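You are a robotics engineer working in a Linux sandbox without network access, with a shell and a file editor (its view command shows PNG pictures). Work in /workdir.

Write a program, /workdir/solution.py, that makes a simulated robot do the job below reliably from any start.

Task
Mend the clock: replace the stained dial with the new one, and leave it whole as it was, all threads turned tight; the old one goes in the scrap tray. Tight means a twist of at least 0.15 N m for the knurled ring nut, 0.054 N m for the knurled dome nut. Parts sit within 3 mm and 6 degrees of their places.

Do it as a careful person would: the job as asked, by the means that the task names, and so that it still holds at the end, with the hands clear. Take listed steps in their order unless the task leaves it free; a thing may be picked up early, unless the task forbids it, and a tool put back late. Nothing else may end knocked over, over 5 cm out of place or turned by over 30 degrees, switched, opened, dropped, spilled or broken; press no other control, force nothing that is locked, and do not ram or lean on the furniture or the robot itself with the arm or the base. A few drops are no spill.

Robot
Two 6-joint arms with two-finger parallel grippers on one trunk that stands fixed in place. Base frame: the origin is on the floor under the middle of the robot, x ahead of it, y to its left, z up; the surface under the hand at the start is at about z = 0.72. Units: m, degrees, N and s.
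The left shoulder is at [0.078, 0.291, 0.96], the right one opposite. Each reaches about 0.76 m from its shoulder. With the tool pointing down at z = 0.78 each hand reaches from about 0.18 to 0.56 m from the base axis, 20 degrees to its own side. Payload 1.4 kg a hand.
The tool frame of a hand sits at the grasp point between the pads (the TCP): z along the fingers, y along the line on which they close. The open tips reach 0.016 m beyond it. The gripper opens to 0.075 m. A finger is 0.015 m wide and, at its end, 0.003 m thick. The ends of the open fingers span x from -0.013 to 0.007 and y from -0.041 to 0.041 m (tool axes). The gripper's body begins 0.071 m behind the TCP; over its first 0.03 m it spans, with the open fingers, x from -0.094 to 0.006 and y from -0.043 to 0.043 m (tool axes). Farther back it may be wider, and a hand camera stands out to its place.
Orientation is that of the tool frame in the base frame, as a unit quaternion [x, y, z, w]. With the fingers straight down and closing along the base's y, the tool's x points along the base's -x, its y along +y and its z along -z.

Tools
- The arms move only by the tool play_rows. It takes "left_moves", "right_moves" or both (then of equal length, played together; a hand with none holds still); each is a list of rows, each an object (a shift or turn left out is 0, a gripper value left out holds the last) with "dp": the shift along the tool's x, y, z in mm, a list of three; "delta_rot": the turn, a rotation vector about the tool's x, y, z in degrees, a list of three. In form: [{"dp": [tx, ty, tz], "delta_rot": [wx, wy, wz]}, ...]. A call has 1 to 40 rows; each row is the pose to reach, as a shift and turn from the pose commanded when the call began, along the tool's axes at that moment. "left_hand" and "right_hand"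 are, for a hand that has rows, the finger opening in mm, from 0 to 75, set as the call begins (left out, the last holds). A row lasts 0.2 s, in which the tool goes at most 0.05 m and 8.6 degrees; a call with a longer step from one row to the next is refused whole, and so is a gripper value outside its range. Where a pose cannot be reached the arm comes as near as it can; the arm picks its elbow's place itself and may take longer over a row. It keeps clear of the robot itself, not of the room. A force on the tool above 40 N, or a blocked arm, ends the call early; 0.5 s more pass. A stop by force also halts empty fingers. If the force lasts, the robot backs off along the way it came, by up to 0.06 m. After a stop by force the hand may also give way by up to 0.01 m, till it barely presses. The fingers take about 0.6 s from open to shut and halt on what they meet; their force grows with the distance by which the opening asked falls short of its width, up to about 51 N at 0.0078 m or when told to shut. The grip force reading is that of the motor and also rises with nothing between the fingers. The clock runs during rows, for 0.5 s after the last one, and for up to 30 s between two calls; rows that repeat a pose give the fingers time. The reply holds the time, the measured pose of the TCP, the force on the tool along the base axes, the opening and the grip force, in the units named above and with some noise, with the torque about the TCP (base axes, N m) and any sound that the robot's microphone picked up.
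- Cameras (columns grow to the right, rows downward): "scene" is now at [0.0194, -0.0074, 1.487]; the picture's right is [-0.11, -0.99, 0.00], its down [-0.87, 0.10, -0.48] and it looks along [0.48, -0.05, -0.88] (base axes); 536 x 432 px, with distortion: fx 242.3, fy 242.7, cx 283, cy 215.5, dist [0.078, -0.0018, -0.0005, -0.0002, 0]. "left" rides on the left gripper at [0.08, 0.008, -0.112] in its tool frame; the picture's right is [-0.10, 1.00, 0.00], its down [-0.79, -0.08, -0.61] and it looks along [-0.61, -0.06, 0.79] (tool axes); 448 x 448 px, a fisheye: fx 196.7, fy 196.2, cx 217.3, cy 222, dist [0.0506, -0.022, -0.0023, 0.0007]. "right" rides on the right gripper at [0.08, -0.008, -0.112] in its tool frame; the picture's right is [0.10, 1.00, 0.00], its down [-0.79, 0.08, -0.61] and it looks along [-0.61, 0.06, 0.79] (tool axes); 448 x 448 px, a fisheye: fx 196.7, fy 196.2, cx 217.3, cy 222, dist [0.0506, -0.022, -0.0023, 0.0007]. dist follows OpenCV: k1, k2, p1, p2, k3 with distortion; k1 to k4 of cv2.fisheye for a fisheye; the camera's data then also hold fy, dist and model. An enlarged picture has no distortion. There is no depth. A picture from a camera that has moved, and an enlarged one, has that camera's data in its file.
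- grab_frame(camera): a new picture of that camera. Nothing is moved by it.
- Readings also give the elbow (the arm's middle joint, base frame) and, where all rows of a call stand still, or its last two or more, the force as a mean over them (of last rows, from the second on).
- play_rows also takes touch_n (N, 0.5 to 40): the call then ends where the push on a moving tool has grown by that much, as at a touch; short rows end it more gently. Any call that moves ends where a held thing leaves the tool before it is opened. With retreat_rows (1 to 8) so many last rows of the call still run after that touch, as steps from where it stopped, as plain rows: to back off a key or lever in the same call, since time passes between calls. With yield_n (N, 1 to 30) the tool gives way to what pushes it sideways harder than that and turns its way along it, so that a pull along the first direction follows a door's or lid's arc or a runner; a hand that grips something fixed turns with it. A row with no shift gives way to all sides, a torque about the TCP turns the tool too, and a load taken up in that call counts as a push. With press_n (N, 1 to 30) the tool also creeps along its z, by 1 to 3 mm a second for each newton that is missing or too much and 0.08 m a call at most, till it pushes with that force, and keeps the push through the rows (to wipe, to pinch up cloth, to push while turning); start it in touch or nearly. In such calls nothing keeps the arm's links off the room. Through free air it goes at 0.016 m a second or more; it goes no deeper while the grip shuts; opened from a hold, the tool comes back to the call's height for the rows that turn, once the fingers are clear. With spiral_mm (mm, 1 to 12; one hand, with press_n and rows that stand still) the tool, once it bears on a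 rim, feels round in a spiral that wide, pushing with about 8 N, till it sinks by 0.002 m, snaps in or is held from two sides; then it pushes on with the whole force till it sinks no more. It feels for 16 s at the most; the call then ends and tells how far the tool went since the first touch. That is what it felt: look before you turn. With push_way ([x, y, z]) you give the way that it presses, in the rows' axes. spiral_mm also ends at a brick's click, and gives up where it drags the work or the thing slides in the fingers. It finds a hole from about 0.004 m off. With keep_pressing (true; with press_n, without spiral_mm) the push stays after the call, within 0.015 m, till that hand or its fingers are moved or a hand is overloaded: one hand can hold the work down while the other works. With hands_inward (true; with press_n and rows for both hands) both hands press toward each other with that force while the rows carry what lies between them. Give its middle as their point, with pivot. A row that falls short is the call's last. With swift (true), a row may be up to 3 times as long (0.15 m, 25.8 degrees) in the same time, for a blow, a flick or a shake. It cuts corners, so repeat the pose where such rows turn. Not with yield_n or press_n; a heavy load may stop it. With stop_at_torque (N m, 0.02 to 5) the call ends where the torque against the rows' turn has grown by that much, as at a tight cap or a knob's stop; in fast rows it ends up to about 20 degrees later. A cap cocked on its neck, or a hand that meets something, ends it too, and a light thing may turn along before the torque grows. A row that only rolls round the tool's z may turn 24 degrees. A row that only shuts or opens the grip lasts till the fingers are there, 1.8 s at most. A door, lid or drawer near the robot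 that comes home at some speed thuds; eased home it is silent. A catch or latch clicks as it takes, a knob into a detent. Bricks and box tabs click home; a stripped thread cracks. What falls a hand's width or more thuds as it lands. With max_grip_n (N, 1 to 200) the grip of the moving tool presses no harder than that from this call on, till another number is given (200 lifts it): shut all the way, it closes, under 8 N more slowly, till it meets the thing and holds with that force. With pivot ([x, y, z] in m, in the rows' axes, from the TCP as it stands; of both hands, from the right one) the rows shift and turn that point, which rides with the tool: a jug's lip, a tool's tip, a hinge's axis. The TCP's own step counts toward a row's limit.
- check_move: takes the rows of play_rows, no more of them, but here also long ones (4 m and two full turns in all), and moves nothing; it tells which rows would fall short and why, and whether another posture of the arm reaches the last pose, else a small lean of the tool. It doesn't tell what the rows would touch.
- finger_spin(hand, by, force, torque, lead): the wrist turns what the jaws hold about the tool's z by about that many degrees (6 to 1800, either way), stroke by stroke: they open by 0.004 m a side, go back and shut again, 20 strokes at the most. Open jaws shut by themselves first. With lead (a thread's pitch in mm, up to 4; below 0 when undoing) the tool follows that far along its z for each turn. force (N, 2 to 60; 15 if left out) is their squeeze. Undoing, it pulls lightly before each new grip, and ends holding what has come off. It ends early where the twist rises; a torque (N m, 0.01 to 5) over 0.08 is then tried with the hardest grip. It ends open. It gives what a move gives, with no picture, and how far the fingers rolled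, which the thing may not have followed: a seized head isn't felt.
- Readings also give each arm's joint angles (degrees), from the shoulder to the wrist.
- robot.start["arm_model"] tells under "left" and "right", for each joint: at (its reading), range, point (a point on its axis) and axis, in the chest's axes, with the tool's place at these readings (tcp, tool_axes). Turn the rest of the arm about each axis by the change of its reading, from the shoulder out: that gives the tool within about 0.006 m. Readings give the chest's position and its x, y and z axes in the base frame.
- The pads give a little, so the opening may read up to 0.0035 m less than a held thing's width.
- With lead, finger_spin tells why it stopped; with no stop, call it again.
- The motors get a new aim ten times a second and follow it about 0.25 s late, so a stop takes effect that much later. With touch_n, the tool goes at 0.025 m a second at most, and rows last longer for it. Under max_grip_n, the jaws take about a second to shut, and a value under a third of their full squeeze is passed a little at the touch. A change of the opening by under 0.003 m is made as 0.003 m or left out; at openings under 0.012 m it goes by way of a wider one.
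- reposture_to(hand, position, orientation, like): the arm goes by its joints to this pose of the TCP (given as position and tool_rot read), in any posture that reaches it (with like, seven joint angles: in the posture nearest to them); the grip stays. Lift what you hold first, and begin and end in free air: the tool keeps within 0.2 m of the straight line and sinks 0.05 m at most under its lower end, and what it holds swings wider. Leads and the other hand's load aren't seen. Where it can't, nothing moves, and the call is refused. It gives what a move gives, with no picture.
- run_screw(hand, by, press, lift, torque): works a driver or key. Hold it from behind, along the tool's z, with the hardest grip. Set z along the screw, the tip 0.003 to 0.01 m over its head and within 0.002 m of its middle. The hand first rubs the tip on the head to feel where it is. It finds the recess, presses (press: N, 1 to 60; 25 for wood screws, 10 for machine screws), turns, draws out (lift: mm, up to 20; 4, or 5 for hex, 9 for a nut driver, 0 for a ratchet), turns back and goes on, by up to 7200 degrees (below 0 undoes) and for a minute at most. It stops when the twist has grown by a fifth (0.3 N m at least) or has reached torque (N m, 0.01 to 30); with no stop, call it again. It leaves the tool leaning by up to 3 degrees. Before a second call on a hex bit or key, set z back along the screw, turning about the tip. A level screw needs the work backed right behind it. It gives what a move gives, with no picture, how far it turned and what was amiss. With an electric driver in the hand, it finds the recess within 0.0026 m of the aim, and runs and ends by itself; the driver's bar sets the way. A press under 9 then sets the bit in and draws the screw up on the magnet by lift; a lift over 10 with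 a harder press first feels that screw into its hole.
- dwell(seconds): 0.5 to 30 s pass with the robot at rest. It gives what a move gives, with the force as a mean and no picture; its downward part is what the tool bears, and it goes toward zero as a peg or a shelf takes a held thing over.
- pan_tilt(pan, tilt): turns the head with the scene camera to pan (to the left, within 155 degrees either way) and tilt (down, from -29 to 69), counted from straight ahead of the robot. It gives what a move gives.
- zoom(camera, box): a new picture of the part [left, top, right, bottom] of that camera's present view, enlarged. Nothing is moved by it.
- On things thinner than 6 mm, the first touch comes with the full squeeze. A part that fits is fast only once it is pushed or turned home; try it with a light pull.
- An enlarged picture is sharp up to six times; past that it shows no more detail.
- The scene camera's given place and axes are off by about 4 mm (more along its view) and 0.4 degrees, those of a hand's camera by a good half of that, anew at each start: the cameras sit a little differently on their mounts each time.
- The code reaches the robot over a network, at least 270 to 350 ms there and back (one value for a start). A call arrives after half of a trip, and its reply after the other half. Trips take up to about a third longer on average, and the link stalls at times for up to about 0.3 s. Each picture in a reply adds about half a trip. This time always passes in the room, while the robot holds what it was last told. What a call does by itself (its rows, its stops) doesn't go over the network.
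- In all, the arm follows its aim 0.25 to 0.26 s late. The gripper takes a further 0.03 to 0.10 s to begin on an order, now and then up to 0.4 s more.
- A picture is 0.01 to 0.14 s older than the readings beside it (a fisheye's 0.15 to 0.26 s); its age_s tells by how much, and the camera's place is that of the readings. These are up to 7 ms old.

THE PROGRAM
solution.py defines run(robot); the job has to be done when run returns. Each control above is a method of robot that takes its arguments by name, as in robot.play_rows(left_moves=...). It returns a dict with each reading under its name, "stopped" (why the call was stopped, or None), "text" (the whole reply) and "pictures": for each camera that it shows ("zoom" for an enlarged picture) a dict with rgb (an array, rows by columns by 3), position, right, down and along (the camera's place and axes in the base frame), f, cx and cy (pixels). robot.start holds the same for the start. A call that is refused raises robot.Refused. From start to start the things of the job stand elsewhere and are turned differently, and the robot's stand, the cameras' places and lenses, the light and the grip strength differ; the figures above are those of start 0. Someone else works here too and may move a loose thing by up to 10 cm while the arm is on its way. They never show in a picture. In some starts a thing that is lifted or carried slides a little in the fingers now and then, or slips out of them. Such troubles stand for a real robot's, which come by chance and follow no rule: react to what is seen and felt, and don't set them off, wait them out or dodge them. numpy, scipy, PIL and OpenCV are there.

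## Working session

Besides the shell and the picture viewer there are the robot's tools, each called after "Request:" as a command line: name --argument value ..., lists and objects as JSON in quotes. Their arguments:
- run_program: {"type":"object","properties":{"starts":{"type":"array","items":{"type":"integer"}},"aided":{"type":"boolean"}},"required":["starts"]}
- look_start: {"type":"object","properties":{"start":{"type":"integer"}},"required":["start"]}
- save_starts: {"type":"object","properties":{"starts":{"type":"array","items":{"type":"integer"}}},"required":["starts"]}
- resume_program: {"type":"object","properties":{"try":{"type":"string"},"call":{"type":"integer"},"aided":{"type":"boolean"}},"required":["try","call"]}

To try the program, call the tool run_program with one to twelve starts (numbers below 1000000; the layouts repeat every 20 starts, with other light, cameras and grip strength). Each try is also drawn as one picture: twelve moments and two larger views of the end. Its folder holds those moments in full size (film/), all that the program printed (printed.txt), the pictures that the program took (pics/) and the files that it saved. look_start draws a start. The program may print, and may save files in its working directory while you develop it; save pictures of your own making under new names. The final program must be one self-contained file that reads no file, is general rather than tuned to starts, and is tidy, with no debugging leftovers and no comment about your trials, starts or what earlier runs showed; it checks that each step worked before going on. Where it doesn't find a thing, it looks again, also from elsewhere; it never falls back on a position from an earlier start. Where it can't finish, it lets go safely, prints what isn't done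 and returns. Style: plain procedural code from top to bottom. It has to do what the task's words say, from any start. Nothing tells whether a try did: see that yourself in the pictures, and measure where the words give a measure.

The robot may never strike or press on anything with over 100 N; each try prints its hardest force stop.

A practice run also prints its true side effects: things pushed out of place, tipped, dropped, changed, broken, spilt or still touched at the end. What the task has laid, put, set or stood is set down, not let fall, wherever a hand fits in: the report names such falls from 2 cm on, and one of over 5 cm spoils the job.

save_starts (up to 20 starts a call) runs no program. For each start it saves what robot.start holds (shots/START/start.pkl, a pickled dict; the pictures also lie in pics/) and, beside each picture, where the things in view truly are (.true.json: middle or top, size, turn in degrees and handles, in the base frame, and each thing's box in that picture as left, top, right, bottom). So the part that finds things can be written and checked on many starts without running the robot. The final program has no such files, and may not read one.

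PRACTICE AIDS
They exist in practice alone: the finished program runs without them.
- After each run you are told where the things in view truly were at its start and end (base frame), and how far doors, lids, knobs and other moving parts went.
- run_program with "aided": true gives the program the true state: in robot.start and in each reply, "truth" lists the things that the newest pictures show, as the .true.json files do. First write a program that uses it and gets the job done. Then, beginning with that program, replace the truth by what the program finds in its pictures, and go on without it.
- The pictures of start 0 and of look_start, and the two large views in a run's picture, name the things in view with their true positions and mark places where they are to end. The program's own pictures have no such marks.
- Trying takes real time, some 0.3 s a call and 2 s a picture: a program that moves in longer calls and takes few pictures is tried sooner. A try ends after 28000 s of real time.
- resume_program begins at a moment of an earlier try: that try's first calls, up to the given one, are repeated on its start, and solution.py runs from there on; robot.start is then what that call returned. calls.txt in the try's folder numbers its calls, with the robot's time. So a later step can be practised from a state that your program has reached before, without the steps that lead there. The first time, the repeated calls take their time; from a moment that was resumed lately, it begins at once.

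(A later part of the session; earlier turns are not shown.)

Request:
run_program --starts '[400,401,402,403,404,405,406,407,408,409,410,419]'

```text
start 400: the program ran to its end; ended at 1712 s after 826 calls; force stops 0; side effects: none; picture: runs/053_start400/film.png
truly, at the start (base frame, m): new dial middle [0.619, 0.126, 0.727], turned -58.0 degrees; knurled ring nut middle [0.481, 0.028, 0.757], turned -135.0 degrees; hour hand middle [0.489, 0.02, 0.765], turned -135.0 degrees; minute hand middle [0.494, 0.015, 0.774], turned -135.0 degrees; knurled dome nut middle [0.481, 0.028, 0.784], turned -135.0 degrees; stained dial middle [0.481, 0.028, 0.757], turned -135.0 degrees; scrap tray top [0.346, -0.205, 0.724], turned -135.0 degrees; scrap tray middle [0.346, -0.205, 0.734], turned -135.0 degrees; onyx clock case middle [0.477, 0.033, 0.752], turned -135.0 degrees; round gem middle [0.148, -0.304, 0.726], turned -135.0 degrees; square gem middle [0.148, -0.403, 0.726], turned -155.0 degrees; leaflet middle [0.743, -0.093, 0.853], turned -135.0 degrees
truly, at the end (base frame, m): new dial middle [0.474, 0.033, 0.757], turned -135.0 degrees; knurled ring nut middle [0.474, 0.033, 0.757], turned -92.0 degrees; hour hand middle [0.482, 0.025, 0.765], turned -135.0 degrees; minute hand middle [0.487, 0.019, 0.774], turned -136.0 degrees; knurled dome nut middle [0.474, 0.033, 0.784], turned -105.0 degrees; stained dial middle [0.349, -0.205, 0.731], turned 135.0 degrees; scrap tray top [0.346, -0.205, 0.724], turned -135.0 degrees; scrap tray middle [0.346, -0.205, 0.734], turned -135.0 degrees; necklace setting block middle [-0.042, -0.495, 0.736], turned -135.0 degrees; leaflet middle [0.204, -0.742, 0.853], turned -135.0 degrees
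Done: find the things.
Done: take the dome nut off.
Done: take the minute hand off.
Done: take the hour hand off.
Done: take the ring nut off.
Done: scrap the stained dial.
Done: fit the new dial.
Done: look it over.
The ring nut took 0.29 N m beyond the wrist's friction; 0.15 are asked.
Done: put the ring nut back.
Done: put the hour hand back.
Done: put the minute hand back.
The dome nut took 0.09 N m beyond the wrist's friction; 0.054 are asked.
Done: put the dome nut back.
Done: clear the hands.

start 401: the program ran to its end; ended at 1405 s after 619 calls; force stops 0; side effects: none; picture: runs/053_start401/film.png
truly, at the start (base frame, m): new dial middle [0.557, 0.153, 0.727], turned 165.0 degrees; knurled ring nut middle [0.42, -0.04, 0.757], turned -90.0 degrees; hour hand middle [0.432, -0.04, 0.765], turned -90.0 degrees; minute hand middle [0.439, -0.04, 0.774], turned -90.0 degrees; knurled dome nut middle [0.42, -0.04, 0.784], turned -90.0 degrees; stained dial middle [0.42, -0.04, 0.757], turned -90.0 degrees; scrap tray top [0.49, -0.3, 0.724], turned -90.0 degrees; scrap tray middle [0.49, -0.3, 0.734], turned -90.0 degrees; onyx clock case middle [0.414, -0.04, 0.752], turned -90.0 degrees; round gem middle [0.42, -0.51, 0.726], turned -90.0 degrees; drop gem middle [0.348, -0.579, 0.726], turned 60.0 degrees; small round gem middle [0.42, -0.58, 0.726], turned -90.0 degrees; square gem middle [0.49, -0.58, 0.726], turned -110.0 degrees
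truly, at the end (base frame, m): new dial middle [0.419, -0.04, 0.757], turned -91.0 degrees; knurled ring nut middle [0.42, -0.04, 0.757], turned 113.0 degrees; hour hand middle [0.431, -0.04, 0.765], turned -89.0 degrees; minute hand middle [0.439, -0.04, 0.774], turned -90.0 degrees; knurled dome nut middle [0.42, -0.04, 0.784], turned -51.0 degrees; stained dial middle [0.493, -0.298, 0.731], turned -90.0 degrees; scrap tray top [0.49, -0.3, 0.724], turned -90.0 degrees; khus attar vial middle [0.36, 0.525, 0.75], turned -55.0 degrees; rose attar vial middle [0.41, 0.445, 0.75], turned -78.0 degrees; drop gem middle [0.348, -0.579, 0.726], turned 60.0 degrees; round gem middle [0.42, -0.51, 0.726], turned -90.0 degrees; small round gem middle [0.42, -0.58, 0.726], turned -90.0 degrees; jasmine attar vial middle [0.49, 0.525, 0.75], turned -110.0 degrees; scrap tray middle [0.49, -0.3, 0.734], turned -90.0 degrees; square gem middle [0.49, -0.58, 0.726], turned -110.0 degrees; attar gift stand middle [0.44, 0.705, 0.732], turned -90.0 degrees
Done: find the things.
Done: take the dome nut off.
Done: take the minute hand off.
Done: take the hour hand off.
Done: take the ring nut off.
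Done: scrap the stained dial.
Done: fit the new dial.
Done: look it over.
The ring nut took 0.31 N m beyond the wrist's friction; 0.15 are asked.
Done: put the ring nut back.
Done: put the hour hand back.
Done: put the minute hand back.
The dome nut took 0.12 N m beyond the wrist's friction; 0.054 are asked.
Done: put the dome nut back.
Done: clear the hands.

start 402: the program ran to its end; ended at 1416 s after 665 calls; force stops 0; side effects: none; picture: runs/053_start402/film.png
truly, at the start (base frame, m): new dial middle [0.442, 0.132, 0.727], turned 98.0 degrees; knurled ring nut middle [0.42, -0.09, 0.757], turned -90.0 degrees; hour hand middle [0.432, -0.09, 0.765], turned -90.0 degrees; knurled dome nut middle [0.42, -0.09, 0.784], turned -90.0 degrees; stained dial middle [0.42, -0.09, 0.757], turned -90.0 degrees; scrap tray top [0.49, -0.35, 0.724], turned -90.0 degrees; onyx clock case middle [0.414, -0.09, 0.752], turned -90.0 degrees; scrap tray middle [0.49, -0.35, 0.734], turned -90.0 degrees; round gem middle [0.42, -0.56, 0.726], turned -90.0 degrees; leaflet middle [0.691, 0.013, 0.853], turned -85.0 degrees
truly, at the end (base frame, m): new dial middle [0.42, -0.091, 0.757], turned -90.0 degrees; knurled ring nut middle [0.419, -0.09, 0.757], turned -56.0 degrees; hour hand middle [0.431, -0.09, 0.765], turned -89.0 degrees; minute hand middle [0.439, -0.09, 0.774], turned -90.0 degrees; knurled dome nut middle [0.419, -0.09, 0.784], turned -59.0 degrees; stained dial middle [0.505, -0.351, 0.731], turned 90.0 degrees; scrap tray top [0.49, -0.35, 0.724], turned -90.0 degrees; khus attar vial middle [0.36, 0.475, 0.75], turned -55.0 degrees; rose attar vial middle [0.41, 0.395, 0.75], turned -78.0 degrees; round gem middle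 [0.42, -0.56, 0.726], turned -90.0 degrees; drop gem middle [0.348, -0.629, 0.726], turned 60.0 degrees; jasmine attar vial middle [0.49, 0.475, 0.75], turned -110.0 degrees; scrap tray middle [0.49, -0.35, 0.734], turned -90.0 degrees; small round gem middle [0.42, -0.63, 0.726], turned -90.0 degrees; attar gift stand middle [0.44, 0.655, 0.732], turned -90.0 degrees; square gem middle [0.49, -0.63, 0.726], turned -110.0 degrees
Done: find the things.
Done: take the dome nut off.
Done: take the minute hand off.
Done: take the hour hand off.
Done: take the ring nut off.
Done: scrap the stained dial.
Done: fit the new dial.
Done: look it over.
The ring nut took 0.35 N m beyond the wrist's friction; 0.15 are asked.
Done: put the ring nut back.
Done: put the hour hand back.
Done: put the minute hand back.
The dome nut took 0.13 N m beyond the wrist's friction; 0.054 are asked.
Done: put the dome nut back.
Done: clear the hands.

start 403: the program ran to its end; ended at 1348 s after 599 calls; force stops 0; side effects: none; picture: runs/053_start403/film.png
truly, at the start (base frame, m): new dial middle [0.397, 0.371, 0.727], turned -177.0 degrees; knurled ring nut middle [0.47, 0.06, 0.757], turned -90.0 degrees; knurled dome nut middle [0.47, 0.06, 0.784], turned -90.0 degrees; stained dial middle [0.47, 0.06, 0.757], turned -90.0 degrees; scrap tray top [0.54, -0.2, 0.724], turned -90.0 degrees; onyx clock case middle [0.464, 0.06, 0.752], turned -90.0 degrees; scrap tray middle [0.54, -0.2, 0.734], turned -90.0 degrees; rose attar vial middle [0.46, 0.545, 0.75], turned -78.0 degrees; round gem middle [0.47, -0.41, 0.726], turned -90.0 degrees
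truly, at the end (base frame, m): new dial middle [0.47, 0.062, 0.757], turned -90.0 degrees; knurled ring nut middle [0.47, 0.062, 0.757], turned -50.0 degrees; hour hand middle [0.481, 0.061, 0.765], turned -91.0 degrees; minute hand middle [0.489, 0.061, 0.774], turned -91.0 degrees; knurled dome nut middle [0.47, 0.062, 0.784], turned -62.0 degrees; stained dial middle [0.544, -0.197, 0.731], turned -90.0 degrees; scrap tray top [0.54, -0.2, 0.724], turned -90.0 degrees; drop gem middle [0.398, -0.479, 0.726], turned 60.0 degrees; round gem middle [0.47, -0.41, 0.726], turned -90.0 degrees; small round gem middle [0.47, -0.48, 0.726], turned -90.0 degrees; rose attar vial middle [0.46, 0.545, 0.75], turned -78.0 degrees; khus attar vial middle [0.41, 0.625, 0.75], turned -55.0 degrees; square gem middle [0.54, -0.48, 0.726], turned -110.0 degrees; necklace setting block middle [0.47, -0.68, 0.736], turned -90.0 degrees; jasmine attar vial middle [0.54, 0.625, 0.75], turned -110.0 degrees; scrap tray middle [0.54, -0.2, 0.734], turned -90.0 degrees
Done: find the things.
Done: take the dome nut off.
Done: take the minute hand off.
Done: take the hour hand off.
Done: take the ring nut off.
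Done: scrap the stained dial.
Done: fit the new dial.
Done: look it over.
The ring nut took 0.31 N m beyond the wrist's friction; 0.15 are asked.
Done: put the ring nut back.
Done: put the hour hand back.
Done: put the minute hand back.
The dome nut took 0.19 N m beyond the wrist's friction; 0.054 are asked.
Done: put the dome nut back.
Done: clear the hands.

start 404: the program ran to its end; ended at 1285 s after 528 calls; force stops 0; side effects: none; picture: runs/053_start404/film.png
truly, at the start (base frame, m): new dial middle [0.275, 0.202, 0.727], turned 134.0 degrees; knurled ring nut middle [0.32, -0.09, 0.757], turned -90.0 degrees; hour hand middle [0.332, -0.09, 0.765], turned -90.0 degrees; minute hand middle [0.339, -0.09, 0.774], turned -90.0 degrees; knurled dome nut middle [0.32, -0.09, 0.784], turned -90.0 degrees; stained dial middle [0.32, -0.09, 0.757], turned -90.0 degrees; scrap tray top [0.39, -0.35, 0.724], turned -90.0 degrees; scrap tray middle [0.39, -0.35, 0.734], turned -90.0 degrees; onyx clock case middle [0.314, -0.09, 0.752], turned -90.0 degrees; leaflet middle [0.667, -0.14, 0.853], turned -80.0 degrees; round gem middle [0.32, -0.56, 0.726], turned -90.0 degrees; rose attar vial middle [0.31, 0.395, 0.75], turned -78.0 degrees; small round gem middle [0.32, -0.63, 0.726], turned -90.0 degrees; square gem middle [0.39, -0.63, 0.726], turned -110.0 degrees; drop gem middle [0.248, -0.629, 0.726], turned 60.0 degrees
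truly, at the end (base frame, m): new dial middle [0.32, -0.09, 0.757], turned -90.0 degrees; knurled ring nut middle [0.32, -0.091, 0.757], turned 17.0 degrees; hour hand middle [0.331, -0.09, 0.765], turned -89.0 degrees; minute hand middle [0.339, -0.09, 0.774], turned -90.0 degrees; knurled dome nut middle [0.32, -0.091, 0.784], turned 8.0 degrees; stained dial middle [0.4, -0.344, 0.731], turned 0.0 degrees; scrap tray top [0.39, -0.35, 0.724], turned -90.0 degrees; khus attar vial middle [0.26, 0.475, 0.75], turned -55.0 degrees; rose attar vial middle [0.31, 0.395, 0.75], turned -78.0 degrees; jasmine attar vial middle [0.39, 0.475, 0.75], turned -110.0 degrees; round gem middle [0.32, -0.56, 0.726], turned -90.0 degrees; scrap tray middle [0.39, -0.35, 0.734], turned -90.0 degrees; drop gem middle [0.248, -0.629, 0.726], turned 60.0 degrees; small round gem middle [0.32, -0.63, 0.726], turned -90.0 degrees; attar gift stand middle [0.34, 0.655, 0.732], turned -90.0 degrees; square gem middle [0.39, -0.63, 0.726], turned -110.0 degrees
Done: find the things.
Done: take the dome nut off.
Done: take the minute hand off.
Done: take the hour hand off.
Done: take the ring nut off.
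Done: scrap the stained dial.
Done: fit the new dial.
Done: look it over.
The ring nut took 0.28 N m beyond the wrist's friction; 0.15 are asked.
Done: put the ring nut back.
Done: put the hour hand back.
Done: put the minute hand back.
The dome nut took 0.13 N m beyond the wrist's friction; 0.054 are asked.
Done: put the dome nut back.
Done: clear the hands.

start 405: the program ran to its end; ended at 1229 s after 527 calls; force stops 0; side effects: none; picture: runs/053_start405/film.png
truly, at the start (base frame, m): new dial middle [0.357, 0.1, 0.727], turned 129.0 degrees; knurled ring nut middle [0.32, -0.09, 0.757], turned -90.0 degrees; hour hand middle [0.332, -0.09, 0.765], turned -90.0 degrees; minute hand middle [0.339, -0.09, 0.774], turned -90.0 degrees; knurled dome nut middle [0.32, -0.09, 0.784], turned -90.0 degrees; stained dial middle [0.32, -0.09, 0.757], turned -90.0 degrees; scrap tray top [0.39, -0.35, 0.724], turned -90.0 degrees; onyx clock case middle [0.314, -0.09, 0.752], turned -90.0 degrees; scrap tray middle [0.39, -0.35, 0.734], turned -90.0 degrees; leaflet middle [0.628, -0.188, 0.853], turned -87.0 degrees; rose attar vial middle [0.31, 0.395, 0.75], turned -78.0 degrees; round gem middle [0.32, -0.56, 0.726], turned -90.0 degrees
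truly, at the end (base frame, m): new dial middle [0.319, -0.09, 0.757], turned -90.0 degrees; knurled ring nut middle [0.319, -0.09, 0.757], turned 12.0 degrees; hour hand middle [0.331, -0.09, 0.765], turned -89.0 degrees; minute hand middle [0.338, -0.09, 0.774], turned -89.0 degrees; knurled dome nut middle [0.319, -0.09, 0.784], turned 16.0 degrees; stained dial middle [0.394, -0.346, 0.731], turned -90.0 degrees; scrap tray top [0.39, -0.35, 0.724], turned -90.0 degrees; khus attar vial middle [0.26, 0.475, 0.75], turned -55.0 degrees; rose attar vial middle [0.31, 0.395, 0.75], turned -78.0 degrees; jasmine attar vial middle [0.39, 0.475, 0.75], turned -110.0 degrees; round gem middle [0.32, -0.56, 0.726], turned -90.0 degrees; scrap tray middle [0.39, -0.35, 0.734], turned -90.0 degrees; drop gem middle [0.248, -0.629, 0.726], turned 60.0 degrees; small round gem middle [0.32, -0.63, 0.726], turned -90.0 degrees; attar gift stand middle [0.34, 0.655, 0.732], turned -90.0 degrees; square gem middle [0.39, -0.63, 0.726], turned -110.0 degrees
Done: find the things.
Done: take the dome nut off.
Done: take the minute hand off.
Done: take the hour hand off.
Done: take the ring nut off.
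Done: scrap the stained dial.
Done: fit the new dial.
Done: look it over.
The ring nut took 0.24 N m beyond the wrist's friction; 0.15 are asked.
Done: put the ring nut back.
Done: put the hour hand back.
Done: put the minute hand back.
The dome nut took 0.10 N m beyond the wrist's friction; 0.054 are asked.
Done: put the dome nut back.
Done: clear the hands.

start 406: the program ran to its end; ended at 1307 s after 548 calls; force stops 0; side effects: none; picture: runs/053_start406/film.png
truly, at the start (base frame, m): new dial middle [0.351, 0.104, 0.727], turned -52.0 degrees; knurled ring nut middle [0.37, -0.14, 0.757], turned -90.0 degrees; hour hand middle [0.382, -0.14, 0.765], turned -90.0 degrees; minute hand middle [0.389, -0.14, 0.774], turned -90.0 degrees; knurled dome nut middle [0.37, -0.14, 0.784], turned -90.0 degrees; stained dial middle [0.37, -0.14, 0.757], turned -90.0 degrees; scrap tray top [0.44, -0.4, 0.724], turned -90.0 degrees; scrap tray middle [0.44, -0.4, 0.734], turned -90.0 degrees; onyx clock case middle [0.364, -0.14, 0.752], turned -90.0 degrees; round gem middle [0.37, -0.61, 0.726], turned -90.0 degrees; small round gem middle [0.37, -0.68, 0.726], turned -90.0 degrees; drop gem middle [0.298, -0.679, 0.726], turned 60.0 degrees; square gem middle [0.44, -0.68, 0.726], turned -110.0 degrees; rose attar vial middle [0.36, 0.345, 0.75], turned -78.0 degrees; leaflet middle [0.699, -0.038, 0.853], turned -79.0 degrees
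truly, at the end (base frame, m): new dial middle [0.371, -0.139, 0.757], turned -90.0 degrees; knurled ring nut middle [0.37, -0.14, 0.757], turned 5.0 degrees; hour hand middle [0.382, -0.14, 0.765], turned -88.0 degrees; minute hand middle [0.389, -0.14, 0.774], turned -89.0 degrees; knurled dome nut middle [0.37, -0.14, 0.784], turned 8.0 degrees; stained dial middle [0.449, -0.399, 0.731], turned -90.0 degrees; scrap tray top [0.44, -0.4, 0.724], turned -90.0 degrees; khus attar vial middle [0.31, 0.425, 0.75], turned -55.0 degrees; rose attar vial middle [0.36, 0.345, 0.75], turned -78.0 degrees; jasmine attar vial middle [0.44, 0.425, 0.75], turned -110.0 degrees; scrap tray middle [0.44, -0.4, 0.734], turned -90.0 degrees; attar gift stand middle [0.39, 0.605, 0.732], turned -90.0 degrees; round gem middle [0.37, -0.61, 0.726], turned -90.0 degrees; drop gem middle [0.298, -0.679, 0.726], turned 60.0 degrees; small round gem middle [0.37, -0.68, 0.726], turned -90.0 degrees; onyx clock case middle [0.364, -0.14, 0.752], turned -90.0 degrees
Done: find the things.
Done: take the dome nut off.
Done: take the minute hand off.
Done: take the hour hand off.
Done: take the ring nut off.
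Done: scrap the stained dial.
Done: fit the new dial.
Done: look it over.
The ring nut took 0.30 N m beyond the wrist's friction; 0.15 are asked.
Done: put the ring nut back.
Done: put the hour hand back.
Mishap: the minute hand is not where it was.
Done: put the minute hand back.
The dome nut took 0.14 N m beyond the wrist's friction; 0.054 are asked.
Done: put the dome nut back.
Done: clear the hands.

start 407: the program ran to its end; ended at 1561 s after 684 calls; force stops 0; side effects: none; picture: runs/053_start407/film.png
truly, at the start (base frame, m): new dial middle [0.445, 0.212, 0.727], turned -76.0 degrees; knurled ring nut middle [0.42, -0.04, 0.757], turned -90.0 degrees; knurled dome nut middle [0.42, -0.04, 0.784], turned -90.0 degrees; stained dial middle [0.42, -0.04, 0.757], turned -90.0 degrees; scrap tray top [0.49, -0.3, 0.724], turned -90.0 degrees; onyx clock case middle [0.414, -0.04, 0.752], turned -90.0 degrees; scrap tray middle [0.49, -0.3, 0.734], turned -90.0 degrees
truly, at the end (base frame, m): new dial middle [0.42, -0.041, 0.757], turned -90.0 degrees; knurled ring nut middle [0.419, -0.041, 0.757], turned -50.0 degrees; hour hand middle [0.431, -0.04, 0.765], turned -88.0 degrees; minute hand middle [0.439, -0.04, 0.774], turned -89.0 degrees; knurled dome nut middle [0.419, -0.041, 0.784], turned -51.0 degrees; stained dial middle [0.496, -0.297, 0.731], turned 180.0 degrees; scrap tray top [0.49, -0.3, 0.724], turned -90.0 degrees; khus attar vial middle [0.36, 0.525, 0.75], turned -55.0 degrees; rose attar vial middle [0.41, 0.445, 0.75], turned -78.0 degrees; drop gem middle [0.348, -0.579, 0.726], turned 60.0 degrees; round gem middle [0.42, -0.51, 0.726], turned -90.0 degrees; small round gem middle [0.42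, -0.58, 0.726], turned -90.0 degrees; jasmine attar vial middle [0.49, 0.525, 0.75], turned -110.0 degrees; scrap tray middle [0.49, -0.3, 0.734], turned -90.0 degrees; square gem middle [0.49, -0.58, 0.726], turned -110.0 degrees; attar gift stand middle [0.44, 0.705, 0.732], turned -90.0 degrees
Done: find the things.
Done: take the dome nut off.
Done: take the minute hand off.
Done: take the hour hand off.
Done: take the ring nut off.
Done: scrap the stained dial.
Done: fit the new dial.
Done: look it over.
The ring nut took 0.28 N m beyond the wrist's friction; 0.15 are asked.
Done: put the ring nut back.
Done: put the hour hand back.
Done: put the minute hand back.
The dome nut took 0.15 N m beyond the wrist's friction; 0.054 are asked.
Done: put the dome nut back.
Done: clear the hands.

start 408: the program ran to its end; ended at 1466 s after 657 calls; force stops 0; side effects: none; picture: runs/053_start408/film.png
truly, at the start (base frame, m): new dial middle [0.533, 0.198, 0.727], turned 11.0 degrees; knurled ring nut middle [0.42, -0.04, 0.757], turned -90.0 degrees; hour hand middle [0.432, -0.04, 0.765], turned -90.0 degrees; minute hand middle [0.439, -0.04, 0.774], turned -90.0 degrees; knurled dome nut middle [0.42, -0.04, 0.784], turned -90.0 degrees; stained dial middle [0.42, -0.04, 0.757], turned -90.0 degrees; scrap tray top [0.49, -0.3, 0.724], turned -90.0 degrees; onyx clock case middle [0.414, -0.04, 0.752], turned -90.0 degrees; scrap tray middle [0.49, -0.3, 0.734], turned -90.0 degrees; round gem middle [0.42, -0.51, 0.726], turned -90.0 degrees; rose attar vial middle [0.41, 0.445, 0.75], turned -78.0 degrees; drop gem middle [0.348, -0.579, 0.726], turned 60.0 degrees; small round gem middle [0.42, -0.58, 0.726], turned -90.0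 degrees; square gem middle [0.49, -0.58, 0.726], turned -110.0 degrees
truly, at the end (base frame, m): new dial middle [0.421, -0.04, 0.757], turned -90.0 degrees; knurled ring nut middle [0.42, -0.039, 0.757], turned -69.0 degrees; hour hand middle [0.432, -0.039, 0.765], turned -90.0 degrees; minute hand middle [0.44, -0.039, 0.774], turned -89.0 degrees; knurled dome nut middle [0.42, -0.039, 0.784], turned -64.0 degrees; stained dial middle [0.5, -0.295, 0.731], turned -180.0 degrees; scrap tray top [0.49, -0.3, 0.724], turned -90.0 degrees; khus attar vial middle [0.36, 0.525, 0.75], turned -55.0 degrees; rose attar vial middle [0.41, 0.445, 0.75], turned -78.0 degrees; drop gem middle [0.348, -0.579, 0.726], turned 60.0 degrees; round gem middle [0.42, -0.51, 0.726], turned -90.0 degrees; small round gem middle [0.42, -0.58, 0.726], turned -90.0 degrees; jasmine attar vial middle [0.49, 0.525, 0.75], turned -110.0 degrees; scrap tray middle [0.49, -0.3, 0.734], turned -90.0 degrees; square gem middle [0.49, -0.58, 0.726], turned -110.0 degrees; attar gift stand middle [0.44, 0.705, 0.732], turned -90.0 degrees
Done: find the things.
Done: take the dome nut off.
Done: take the minute hand off.
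Done: take the hour hand off.
Done: take the ring nut off.
Done: scrap the stained dial.
Done: fit the new dial.
Done: look it over.
The ring nut took 0.27 N m beyond the wrist's friction; 0.15 are asked.
Done: put the ring nut back.
Done: put the hour hand back.
Done: put the minute hand back.
The dome nut took 0.18 N m beyond the wrist's friction; 0.054 are asked.
Done: put the dome nut back.
Done: clear the hands.

start 409: the program ran to its end; ended at 1410 s after 630 calls; force stops 0; side effects: none; picture: runs/053_start409/film.png
truly, at the start (base frame, m): new dial middle [0.434, 0.178, 0.727], turned -106.0 degrees; knurled ring nut middle [0.42, -0.04, 0.757], turned -90.0 degrees; hour hand middle [0.432, -0.04, 0.765], turned -90.0 degrees; minute hand middle [0.439, -0.04, 0.774], turned -90.0 degrees; knurled dome nut middle [0.42, -0.04, 0.784], turned -90.0 degrees; stained dial middle [0.42, -0.04, 0.757], turned -90.0 degrees; scrap tray top [0.49, -0.3, 0.724], turned -90.0 degrees; onyx clock case middle [0.414, -0.04, 0.752], turned -90.0 degrees; scrap tray middle [0.49, -0.3, 0.734], turned -90.0 degrees; rose attar vial middle [0.41, 0.445, 0.75], turned -78.0 degrees; round gem middle [0.42, -0.51, 0.726], turned -90.0 degrees
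truly, at the end (base frame, m): new dial middle [0.42, -0.04, 0.757], turned -90.0 degrees; knurled ring nut middle [0.419, -0.04, 0.757], turned 11.0 degrees; hour hand middle [0.431, -0.04, 0.765], turned -89.0 degrees; minute hand middle [0.438, -0.04, 0.774], turned -89.0 degrees; knurled dome nut middle [0.419, -0.04, 0.784], turned 13.0 degrees; stained dial middle [0.509, -0.311, 0.731], turned -166.0 degrees; scrap tray top [0.506, -0.297, 0.724], turned -92.0 degrees; khus attar vial middle [0.36, 0.525, 0.75], turned -55.0 degrees; rose attar vial middle [0.41, 0.445, 0.75], turned -78.0 degrees; drop gem middle [0.348, -0.579, 0.726], turned 60.0 degrees; round gem middle [0.42, -0.51, 0.726], turned -90.0 degrees; small round gem middle [0.42, -0.58, 0.726], turned -90.0 degrees; jasmine attar vial middle [0.49, 0.525, 0.75], turned -110.0 degrees; square gem middle [0.49, -0.58, 0.726], turned -110.0 degrees; scrap tray middle [0.506, -0.297, 0.734], turned -92.0 degrees; attar gift stand middle [0.44, 0.705, 0.732], turned -90.0 degrees
Done: find the things.
Done: take the dome nut off.
Done: take the minute hand off.
Done: take the hour hand off.
Done: take the ring nut off.
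Done: scrap the stained dial.
Done: fit the new dial.
Done: look it over.
The ring nut took 0.37 N m beyond the wrist's friction; 0.15 are asked.
Done: put the ring nut back.
Mishap: the hour hand is not where it was.
Done: put the hour hand back.
Done: put the minute hand back.
The dome nut took 0.15 N m beyond the wrist's friction; 0.054 are asked.
Done: put the dome nut back.
Done: clear the hands.

start 410: the program ran to its end; ended at 1639 s after 699 calls; force stops 0; side effects: none; picture: runs/053_start410/film.png
truly, at the start (base frame, m): new dial middle [0.602, 0.169, 0.727], turned 18.0 degrees; stained dial middle [0.481, 0.028, 0.757], turned -135.0 degrees; scrap tray top [0.346, -0.205, 0.724], turned -135.0 degrees; scrap tray middle [0.346, -0.205, 0.734], turned -135.0 degrees; onyx clock case middle [0.477, 0.032, 0.752], turned -135.0 degrees; round gem middle [0.148, -0.304, 0.726], turned -135.0 degrees; square gem middle [0.148, -0.403, 0.726], turned -155.0 degrees; leaflet middle [0.658, -0.258, 0.853], turned -146.0 degrees
truly, at the end (base frame, m): new dial middle [0.48, 0.03, 0.757], turned -136.0 degrees; knurled ring nut middle [0.48, 0.031, 0.757], turned 55.0 degrees; hour hand middle [0.488, 0.023, 0.765], turned -134.0 degrees; minute hand middle [0.494, 0.017, 0.774], turned -135.0 degrees; knurled dome nut middle [0.48, 0.031, 0.784], turned 44.0 degrees; stained dial middle [0.355, -0.203, 0.731], turned 135.0 degrees; scrap tray top [0.346, -0.205, 0.724], turned -135.0 degrees; round gem middle [0.148, -0.304, 0.726], turned -135.0 degrees; scrap tray middle [0.346, -0.205, 0.734], turned -135.0 degrees; necklace setting block middle [-0.043, -0.495, 0.736], turned -135.0 degrees; leaflet middle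 [0.204, -0.742, 0.853], turned -135.0 degrees
Done: find the things.
Done: take the dome nut off.
Done: take the minute hand off.
Done: take the hour hand off.
Done: take the ring nut off.
Done: scrap the stained dial.
Done: fit the new dial.
Done: look it over.
The ring nut took 0.30 N m beyond the wrist's friction; 0.15 are asked.
Done: put the ring nut back.
Done: put the hour hand back.
Done: put the minute hand back.
The dome nut took 0.17 N m beyond the wrist's friction; 0.054 are asked.
Done: put the dome nut back.
Done: clear the hands.

start 419: the program ran to its end; ended at 1228 s after 507 calls; force stops 0; side effects: none; picture: runs/053_start419/film.png
truly, at the start (base frame, m): new dial middle [0.38, 0.078, 0.727], turned -151.0 degrees; knurled ring nut middle [0.32, -0.14, 0.757], turned -90.0 degrees; hour hand middle [0.332, -0.14, 0.765], turned -90.0 degrees; minute hand middle [0.339, -0.14, 0.774], turned -90.0 degrees; knurled dome nut middle [0.32, -0.14, 0.784], turned -90.0 degrees; stained dial middle [0.32, -0.14, 0.757], turned -90.0 degrees; scrap tray top [0.39, -0.4, 0.724], turned -90.0 degrees; onyx clock case middle [0.314, -0.14, 0.752], turned -90.0 degrees; scrap tray middle [0.39, -0.4, 0.734], turned -90.0 degrees; rose attar vial middle [0.31, 0.345, 0.75], turned -78.0 degrees; round gem middle [0.32, -0.61, 0.726], turned -90.0 degrees; leaflet middle [0.661, -0.154, 0.853], turned -96.0 degrees
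truly, at the end (base frame, m): new dial middle [0.32, -0.14, 0.757], turned -89.0 degrees; knurled ring nut middle [0.319, -0.139, 0.757], turned -9.0 degrees; hour hand middle [0.331, -0.139, 0.765], turned -88.0 degrees; minute hand middle [0.338, -0.139, 0.774], turned -89.0 degrees; knurled dome nut middle [0.319, -0.139, 0.784], turned 4.0 degrees; stained dial middle [0.397, -0.397, 0.731], turned 90.0 degrees; scrap tray top [0.39, -0.4, 0.724], turned -90.0 degrees; khus attar vial middle [0.26, 0.425, 0.75], turned -55.0 degrees; rose attar vial middle [0.31, 0.345, 0.75], turned -78.0 degrees; jasmine attar vial middle [0.39, 0.425, 0.75], turned -110.0 degrees; scrap tray middle [0.39, -0.4, 0.734], turned -90.0 degrees; round gem middle [0.32, -0.61, 0.726], turned -90.0 degrees; attar gift stand middle [0.34, 0.605, 0.732], turned -90.0 degrees; drop gem middle [0.248, -0.679, 0.726], turned 60.0 degrees; small round gem middle [0.32, -0.68, 0.726], turned -90.0 degrees; onyx clock case middle [0.313, -0.139, 0.752], turned -90.0 degrees
Done: find the things.
Done: take the dome nut off.
Done: take the minute hand off.
Done: take the hour hand off.
Done: take the ring nut off.
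Done: scrap the stained dial.
Done: fit the new dial.
Done: look it over.
The ring nut took 0.27 N m beyond the wrist's friction; 0.15 are asked.
Done: put the ring nut back.
Done: put the hour hand back.
Done: put the minute hand back.
The dome nut took 0.11 N m beyond the wrist's friction; 0.054 are asked.
Done: put the dome nut back.
Done: clear the hands.
```

View /workdir/runs/053_start409/film.png

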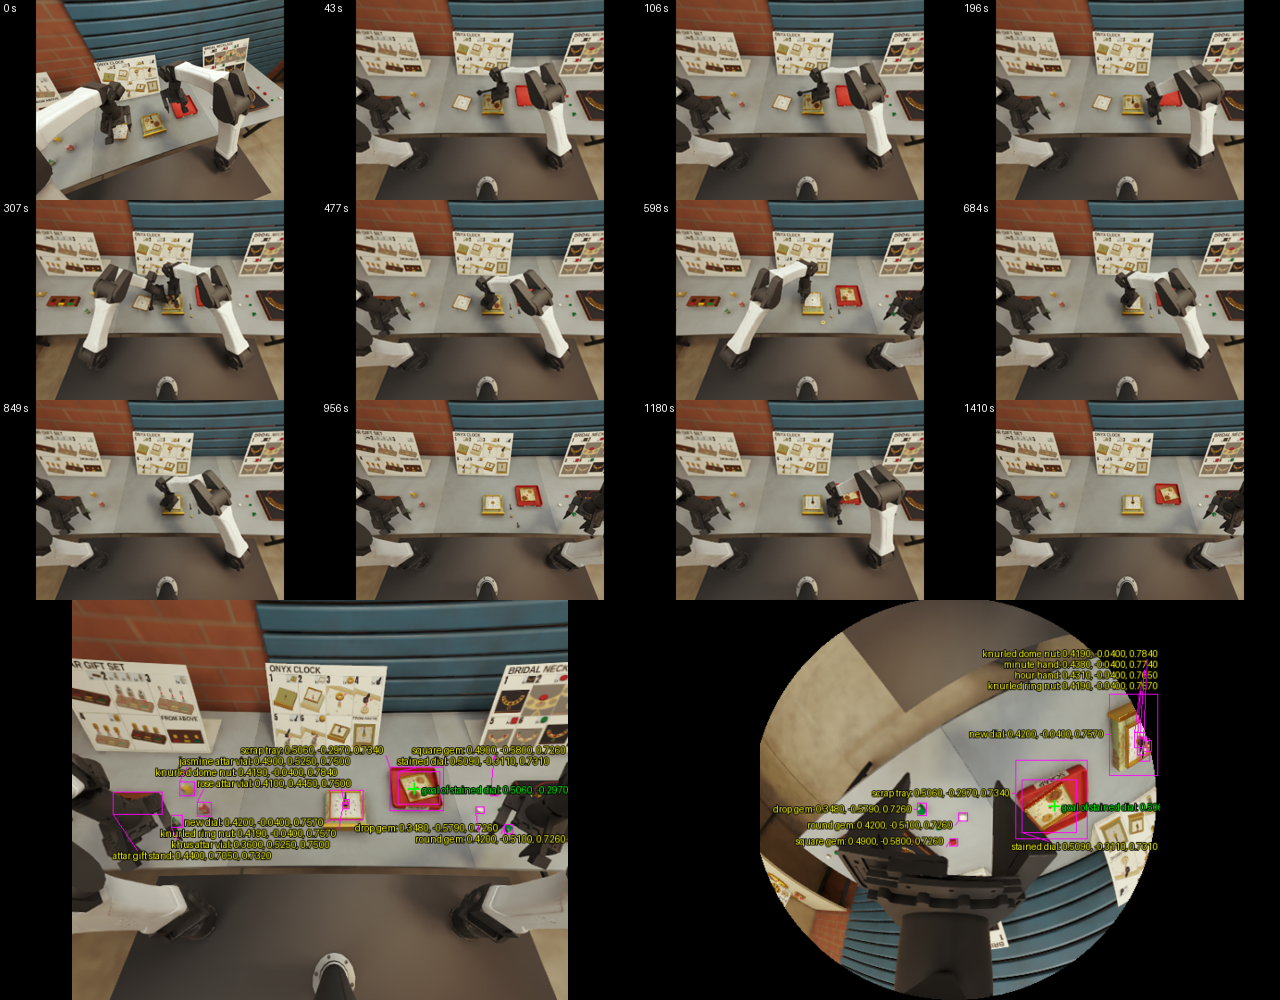

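View /workdir/runs/053_start400/film.png

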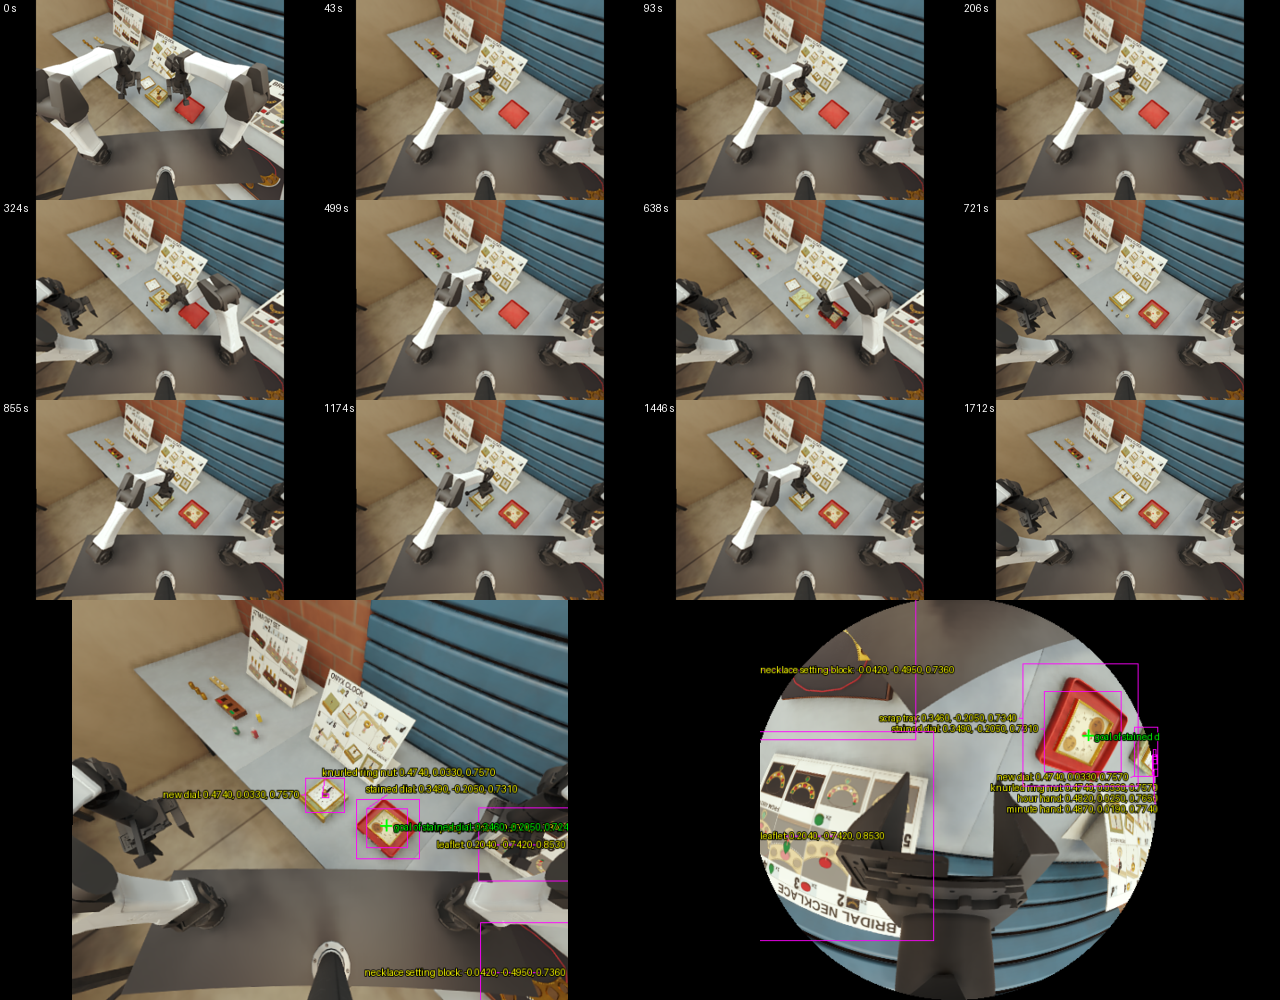

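```bash
cd /workdir; ls runs/053_start409 runs/053_start409/film; ls runs/053_start409/pics | wc -l; head -5 runs/053_start409/calls.txt | cut -c1-250; grep -n "^def " dev/p6*.py dev/p7_main.py
```

```text
runs/053_start409:
calls.txt
film
film.png
pics
printed.txt
solution.py

runs/053_start409/film:
00_0s.png
01_43s.png
02_106s.png
03_196s.png
04_307s.png
05_477s.png
06_598s.png
07_684s.png
08_849s.png
09_956s.png
10_1180s.png
11_1410s.png
294
1 3.3 s play_rows
2 6.6 s play_rows
3 8.1 s pan_tilt
4 8.5 s grab_frame
5 9.3 s zoom
dev/p6_back.py:5:def flush(pitch):
dev/p6_back.py:10:def cramping(goal, part):
dev/p6_back.py:17:def choose_grip(part):
dev/p6_back.py:38:def straddle_on_table(arm, part, grip):
dev/p6_back.py:62:def straddle_on_clock(arm, part, grip):
dev/p6_back.py:72:def fetch(arm, part, grip):
dev/p6_back.py:87:def shift_part(part):
dev/p6_back.py:95:def check_part(arm, part):
dev/p6_back.py:103:def off_shaft(arm):
dev/p6_back.py:112:def put_on(part, z, yaw, within):
dev/p6_back.py:130:def push_on(part):
dev/p6_back.py:154:def points_at_twelve(part):
dev/p6_back.py:163:def turn_in(arm, grip, z, yaws, **options):
dev/p6_back.py:170:def yaw_of(arm):
dev/p6_back.py:174:def start_thread(part):
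dev/p6_back.py:189:def tighten(arm, part, z, idle):
dev/p6_back.py:206:def screw_home(part):
dev/p6_back.py:234:def put_back(part):
dev/p7_main.py:5:def share_work():
dev/p7_main.py:23:def survey():
dev/p7_main.py:33:def regain_clock():
dev/p7_main.py:41:def look_over():
dev/p7_main.py:47:def persist(step, *things):
dev/p7_main.py:63:def begin(robot):
dev/p7_main.py:69:def list_steps():
dev/p7_main.py:77:def run(robot):
```

```bash
cd /workdir; awk '$2>940 && $2<1100' runs/053_start409/calls.txt | awk '{printf "%s:%s:%s ", $1,$2,$4}'; echo; cat dev/mp.py; ls runs/053_start409/pics | grep png | tr '\n' ' '; sed -n 1,100p dev/p6_back.py
```

```text
417:940.4:zoom 418:942.8:play_rows 419:944.4:play_rows 420:946.5:play_rows 421:948.4:play_rows 422:950.6:play_rows 423:953.7:play_rows 424:954.1:grab_frame 425:955.0:zoom 426:955.7:grab_frame 427:956.2:grab_frame 428:956.8:zoom 429:957.5:zoom 430:958.2:zoom 431:959.0:zoom 432:959.7:zoom 433:960.5:zoom 434:961.2:zoom 435:965.2:play_rows 436:965.5:zoom 437:967.0:play_rows 438:968.6:play_rows 439:969.0:zoom 440:972.0:play_rows 441:973.2:play_rows 442:975.3:play_rows 443:975.6:zoom 444:977.8:play_rows 445:979.5:play_rows 446:980.8:play_rows 447:982.8:play_rows 448:983.1:zoom 449:985.5:play_rows 450:987.2:play_rows 451:988.5:play_rows 452:990.5:play_rows 453:990.9:zoom 454:993.9:play_rows 455:995.7:play_rows 456:998.0:play_rows 457:1000.2:play_rows 458:1002.1:play_rows 459:1004.4:play_rows 460:1005.6:play_rows 461:1007.7:play_rows 462:1009.5:play_rows 463:1011.4:play_rows 464:1011.8:zoom 465:1014.2:play_rows 466:1016.5:play_rows 467:1016.9:zoom 468:1018.4:play_rows 469:1020.1:play_rows 470:1020.4:zoom 471:1023.4:play_rows 472:1024.7:play_rows 473:1026.7:play_rows 474:1027.1:zoom 475:1030.0:play_rows 476:1031.9:play_rows 477:1034.2:play_rows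 478:1036.8:play_rows 479:1037.2:zoom 480:1037.9:zoom 481:1040.5:play_rows 482:1040.8:zoom 483:1043.0:play_rows 484:1043.3:zoom 485:1045.7:play_rows 486:1046.1:zoom 487:1047.9:play_rows 488:1049.4:play_rows 489:1051.4:play_rows 490:1053.9:play_rows 491:1056.6:play_rows 492:1059.4:play_rows 493:1062.7:play_rows 494:1066.2:play_rows 495:1070.0:play_rows 496:1073.9:play_rows 497:1078.0:play_rows 498:1081.9:play_rows 499:1085.3:play_rows 500:1089.2:play_rows 501:1091.2:play_rows 502:1093.3:play_rows 503:1095.8:play_rows 504:1097.2:play_rows 505:1097.6:zoom 
# usage: mp.py run cols width lo-hi|n ...  (pictures from the pics folder)
import sys,glob,cv2,numpy as np,os
d='/workdir/runs/'+sys.argv[1]; cols,w=int(sys.argv[2]),int(sys.argv[3])
P={int(os.path.basename(f).split('_')[0]):f for f in glob.glob(d+'/pics/*.png')}
sel=[]
for a in sys.argv[4:]:
    if a.isdigit(): sel.append(int(a))
    else: lo,hi=map(int,a.split('-')); sel+=[k for k in sorted(P) if lo<=k<=hi]
ims=[]
for k in sel:
    im=cv2.imread(P[k]); s=w/max(im.shape[:2]); im=cv2.resize(im,None,fx=s,fy=s,interpolation=cv2.INTER_AREA if s<1 else cv2.INTER_CUBIC)
    im=(255*(im/255.)**0.8).astype(np.uint8)
    c=np.zeros((w,w,3),np.uint8); c[:im.shape[0],:im.shape[1]]=im[:w,:w]; cv2.putText(c,str(k),(4,16),0,0.55,(0,255,0),2); ims.append(c)
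cols=min(cols,len(ims))
while len(ims)%cols: ims.append(np.zeros_like(ims[0]))
cv2.imwrite('/workdir/pics/a.png',np.vstack([np.hstack(ims[i:i+cols]) for i in range(0,len(ims),cols)]))
print(sel)
000_left.png 000_right.png 000_scene.png 005_scene.png 006_zoom.png 007_scene.png 008_zoom.png 009_zoom.png 010_zoom.png 013_zoom.png 015_zoom.png 016_zoom.png 019_zoom.png 021_zoom.png 023_zoom.png 030_zoom.png 033_zoom.png 035_zoom.png 058_zoom.png 060_zoom.png 079_zoom.png 081_zoom.png 097_zoom.png 099_zoom.png 101_zoom.png 114_zoom.png 118_zoom.png 120_zoom.png 122_zoom.png 134_zoom.png 138_zoom.png 140_zoom.png 142_zoom.png 155_zoom.png 157_zoom.png 159_zoom.png 161_zoom.png 168_zoom.png 170_zoom.png 173_zoom.png 193_zoom.png 196_zoom.png 198_zoom.png 201_zoom.png 206_zoom.png 208_zoom.png 226_zoom.png 228_zoom.png 245_zoom.png 259_zoom.png 271_zoom.png 274_scene.png 275_zoom.png 276_scene.png 278_zoom.png 280_zoom.png 282_zoom.png 289_zoom.png 300_scene.png 301_zoom.png 302_zoom.png 303_zoom.png 304_zoom.png 305_scene.png 306_zoom.png 307_zoom.png 309_zoom.png 311_zoom.png 313_zoom.png 321_zoom.png 324_zoom.png 325_zoom.png 329_zoom.png 330_zoom.png 350_zoom.png 352_scene.png 353_zoom.png 354_scene.png 355_zoom.png 357_zoom.png 360_zoom.png 364_zoom.png 369_zoom.png 370_zoom.png 372_zoom.png 374_zoom.png 376_zoom.png 379_zoom.png 387_zoom.png 393_zoom.png 410_zoom.png 412_zoom.png 427_zoom.png 429_zoom.png 464_zoom.png 467_zoom.png 475_scene.png 476_zoom.png 477_scene.png 478_scene.png 479_zoom.png 480_zoom.png 481_zoom.png 482_zoom.png 483_zoom.png 484_zoom.png 485_zoom.png 487_zoom.png 490_zoom.png 494_zoom.png 499_zoom.png 504_zoom.png 516_zoom.png 519_zoom.png 522_zoom.png 526_zoom.png 531_zoom.png 532_zoom.png 534_zoom.png 536_zoom.png 538_zoom.png 558_zoom.png 565_zoom.png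 566_zoom.png 569_zoom.png 573_zoom.png 577_zoom.png 582_zoom.png 583_zoom.png 585_zoom.png 587_zoom.png 594_zoom.png 600_zoom.png 601_zoom.png 604_zoom.png 607_zoom.png 612_zoom.png 617_zoom.png 618_zoom.png 620_zoom.png 622_zoom.png 627_zoom.png 633_zoom.png 645_zoom.png 647_zoom.png 649_zoom.png 661_zoom.png 

# ---------------------------------------------------------------- putting the parts back

def flush(pitch):
    """Height of the finger ends' middle when their lower edge rests on something."""
    return 6 * MM * abs(np.sin(np.radians(pitch)))


def cramping(goal, part):
    """How far the fingers, open around a part on the dial, reach into the rim or the ring nut."""
    ends = [(x * MM, side * (part.width / 2 + y * MM), 0) for x, y, side in product((-6, 0, 6), (2, 8), (1, -1))]
    points = apply(inv(S.clock) @ goal, ends)[:, :2]
    return max(np.abs(points).max() - WALL + 4 * MM, 15 * MM - norm(points, axis=1).min(), 0)


def choose_grip(part):
    """The best arm and grip for a lying part, and whether that grip also serves at the shaft."""
    best = (np.inf,)
    for arm, pitch, yaw in product(S.arms.values(), {S.pitch, -35, -20, 0, 15, 25, 35}, range(-180, 180, 15)):
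        askew = bool(part.blade) and abs(yaw) > 15
        serves = arm is S.arm and pitch == S.pitch and not askew and (not part.blade or S.span[0] < yaw < S.span[1])
        cost = (0 if serves else 1) + abs(pitch - S.pitch) / 40 + abs(yaw) / (150 if part.blade and serves else 2000)
        goal = hold(part.pose, 0, yaw, pitch)
        cost += crowding(goal) + 1.1 * retries(goal) + (askew and abs(yaw) < 165)
        cost += cramping(goal, part) / MM if on_case(goal[:3, 3]) else 0
        if cost < best[0] and all(posture(arm, raised(goal, z)) is not None for z in (goal[2, 3], CARRY)):
            best = (cost, arm, pitch, yaw, serves)
    if len(best) == 1:
        raise Trouble("no hand reaches the %s" % part.name)
    _, arm, pitch, yaw, serves = best
    say('grip', part.name, '%.2f' % best[0], arm.name, pitch, yaw, serves)
    if not part.blade:
        part.pose, yaw = part.pose @ turn(z=yaw), 0
    return arm, hold(np.eye(4), flush(pitch), yaw, pitch), serves


def straddle_on_table(arm, part, grip):
    """Stand the open fingers on the table on both sides of a part; tells how far ahead of their middle it lies."""
    travel(arm, raised(part.pose, CARRY) @ grip, gap=75 * MM)
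    spot_part(arm, part, 40 * MM, 15)
    move(arm, raised(part.pose, CARRY) @ grip, gap=part.width + 18 * MM)
    move(arm, shift(z=22 * MM) @ part.pose @ grip, step=15 * MM)
    spot_part(arm, part, 15 * MM, 9)
    goal = part.pose @ grip
    for attempt in range(5):
        if attempt:
            move(arm, shift(z=9 * MM) @ goal, step=3 * MM)
        land(arm, goal)
        if not attempt or where(arm)[2, 3] < goal[2, 3]:
            trust(arm, raised(where(arm), goal[2, 3]))
        spot_part(arm, part, 9 * MM, 6)
        error = miss(part.pose @ grip, where(arm))[:3] * (1, 1, 0)
        along, across, _ = error @ goal[:3, :3]
        dbg('landed', part.name, along / MM, across / MM, arm=arm)
        if abs(across) < 3 * MM and abs(along) < (1.6 + 0.4 * attempt) * MM:
            break
        goal = shift(*0.6 * error) @ goal
    return along


def straddle_on_clock(arm, part, grip):
    """Bring the open fingers down on both sides of a part that has fallen on the dial."""
    goal = part.pose @ grip
    travel(arm, shift(z=ABOVE) @ goal, gap=part.width + 9 * MM)
    look(arm, S.clock, 30 * MM)
    for z in (ABOVE - 10 * MM, 16 * MM, DEPTH):
        home(arm, shift(z=z) @ goal, S.clock, up=2 * MM)
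    return 0.0


def fetch(arm, part, grip):
    """Pick a part up with the finger ends flush with its underside, so that its height in the hand is known."""
    S.tried.append(part.pose @ grip)
    make_way(arm)
    try:
        along = (straddle_on_clock if on_case(part.pose[:3, 3]) else straddle_on_table)(arm, part, grip)
    finally:
        pose, part.pose = part.pose, None
    grip_part(arm, part, 45)
    arm.held, arm.refuge = shift(along) @ inv(grip), part.spot
    move(arm, shift(z=20 * MM) @ pose @ grip, step=5 * MM)
    dbg('fetched', part.name, arm=arm)
    rise(arm)


def shift_part(part):
    """Move a part from where it lies badly to a good place on the table."""
    arm, grip, _ = choose_grip(part)
    choose_spot(part, (arm, grip))
    fetch(arm, part, grip)
    park(arm, part)


def check_part(arm, part):
    """Measure how the part now sits in the fingers."""
    seen = see_part(arm, part, where(arm) @ arm.held, 6 * MM, 15)
    if seen is None or not holding(arm, part):
        raise Trouble("the %s does not sit right in the fingers" % part.name)
    arm.held = seen
```

```bash
cd /workdir; python3 dev/mp.py 053_start409 4 330 464 467 476 479 485 487 490 494 499 504 516 519
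```

```text
[464, 467, 476, 479, 485, 487, 490, 494, 499, 504, 516, 519]
```

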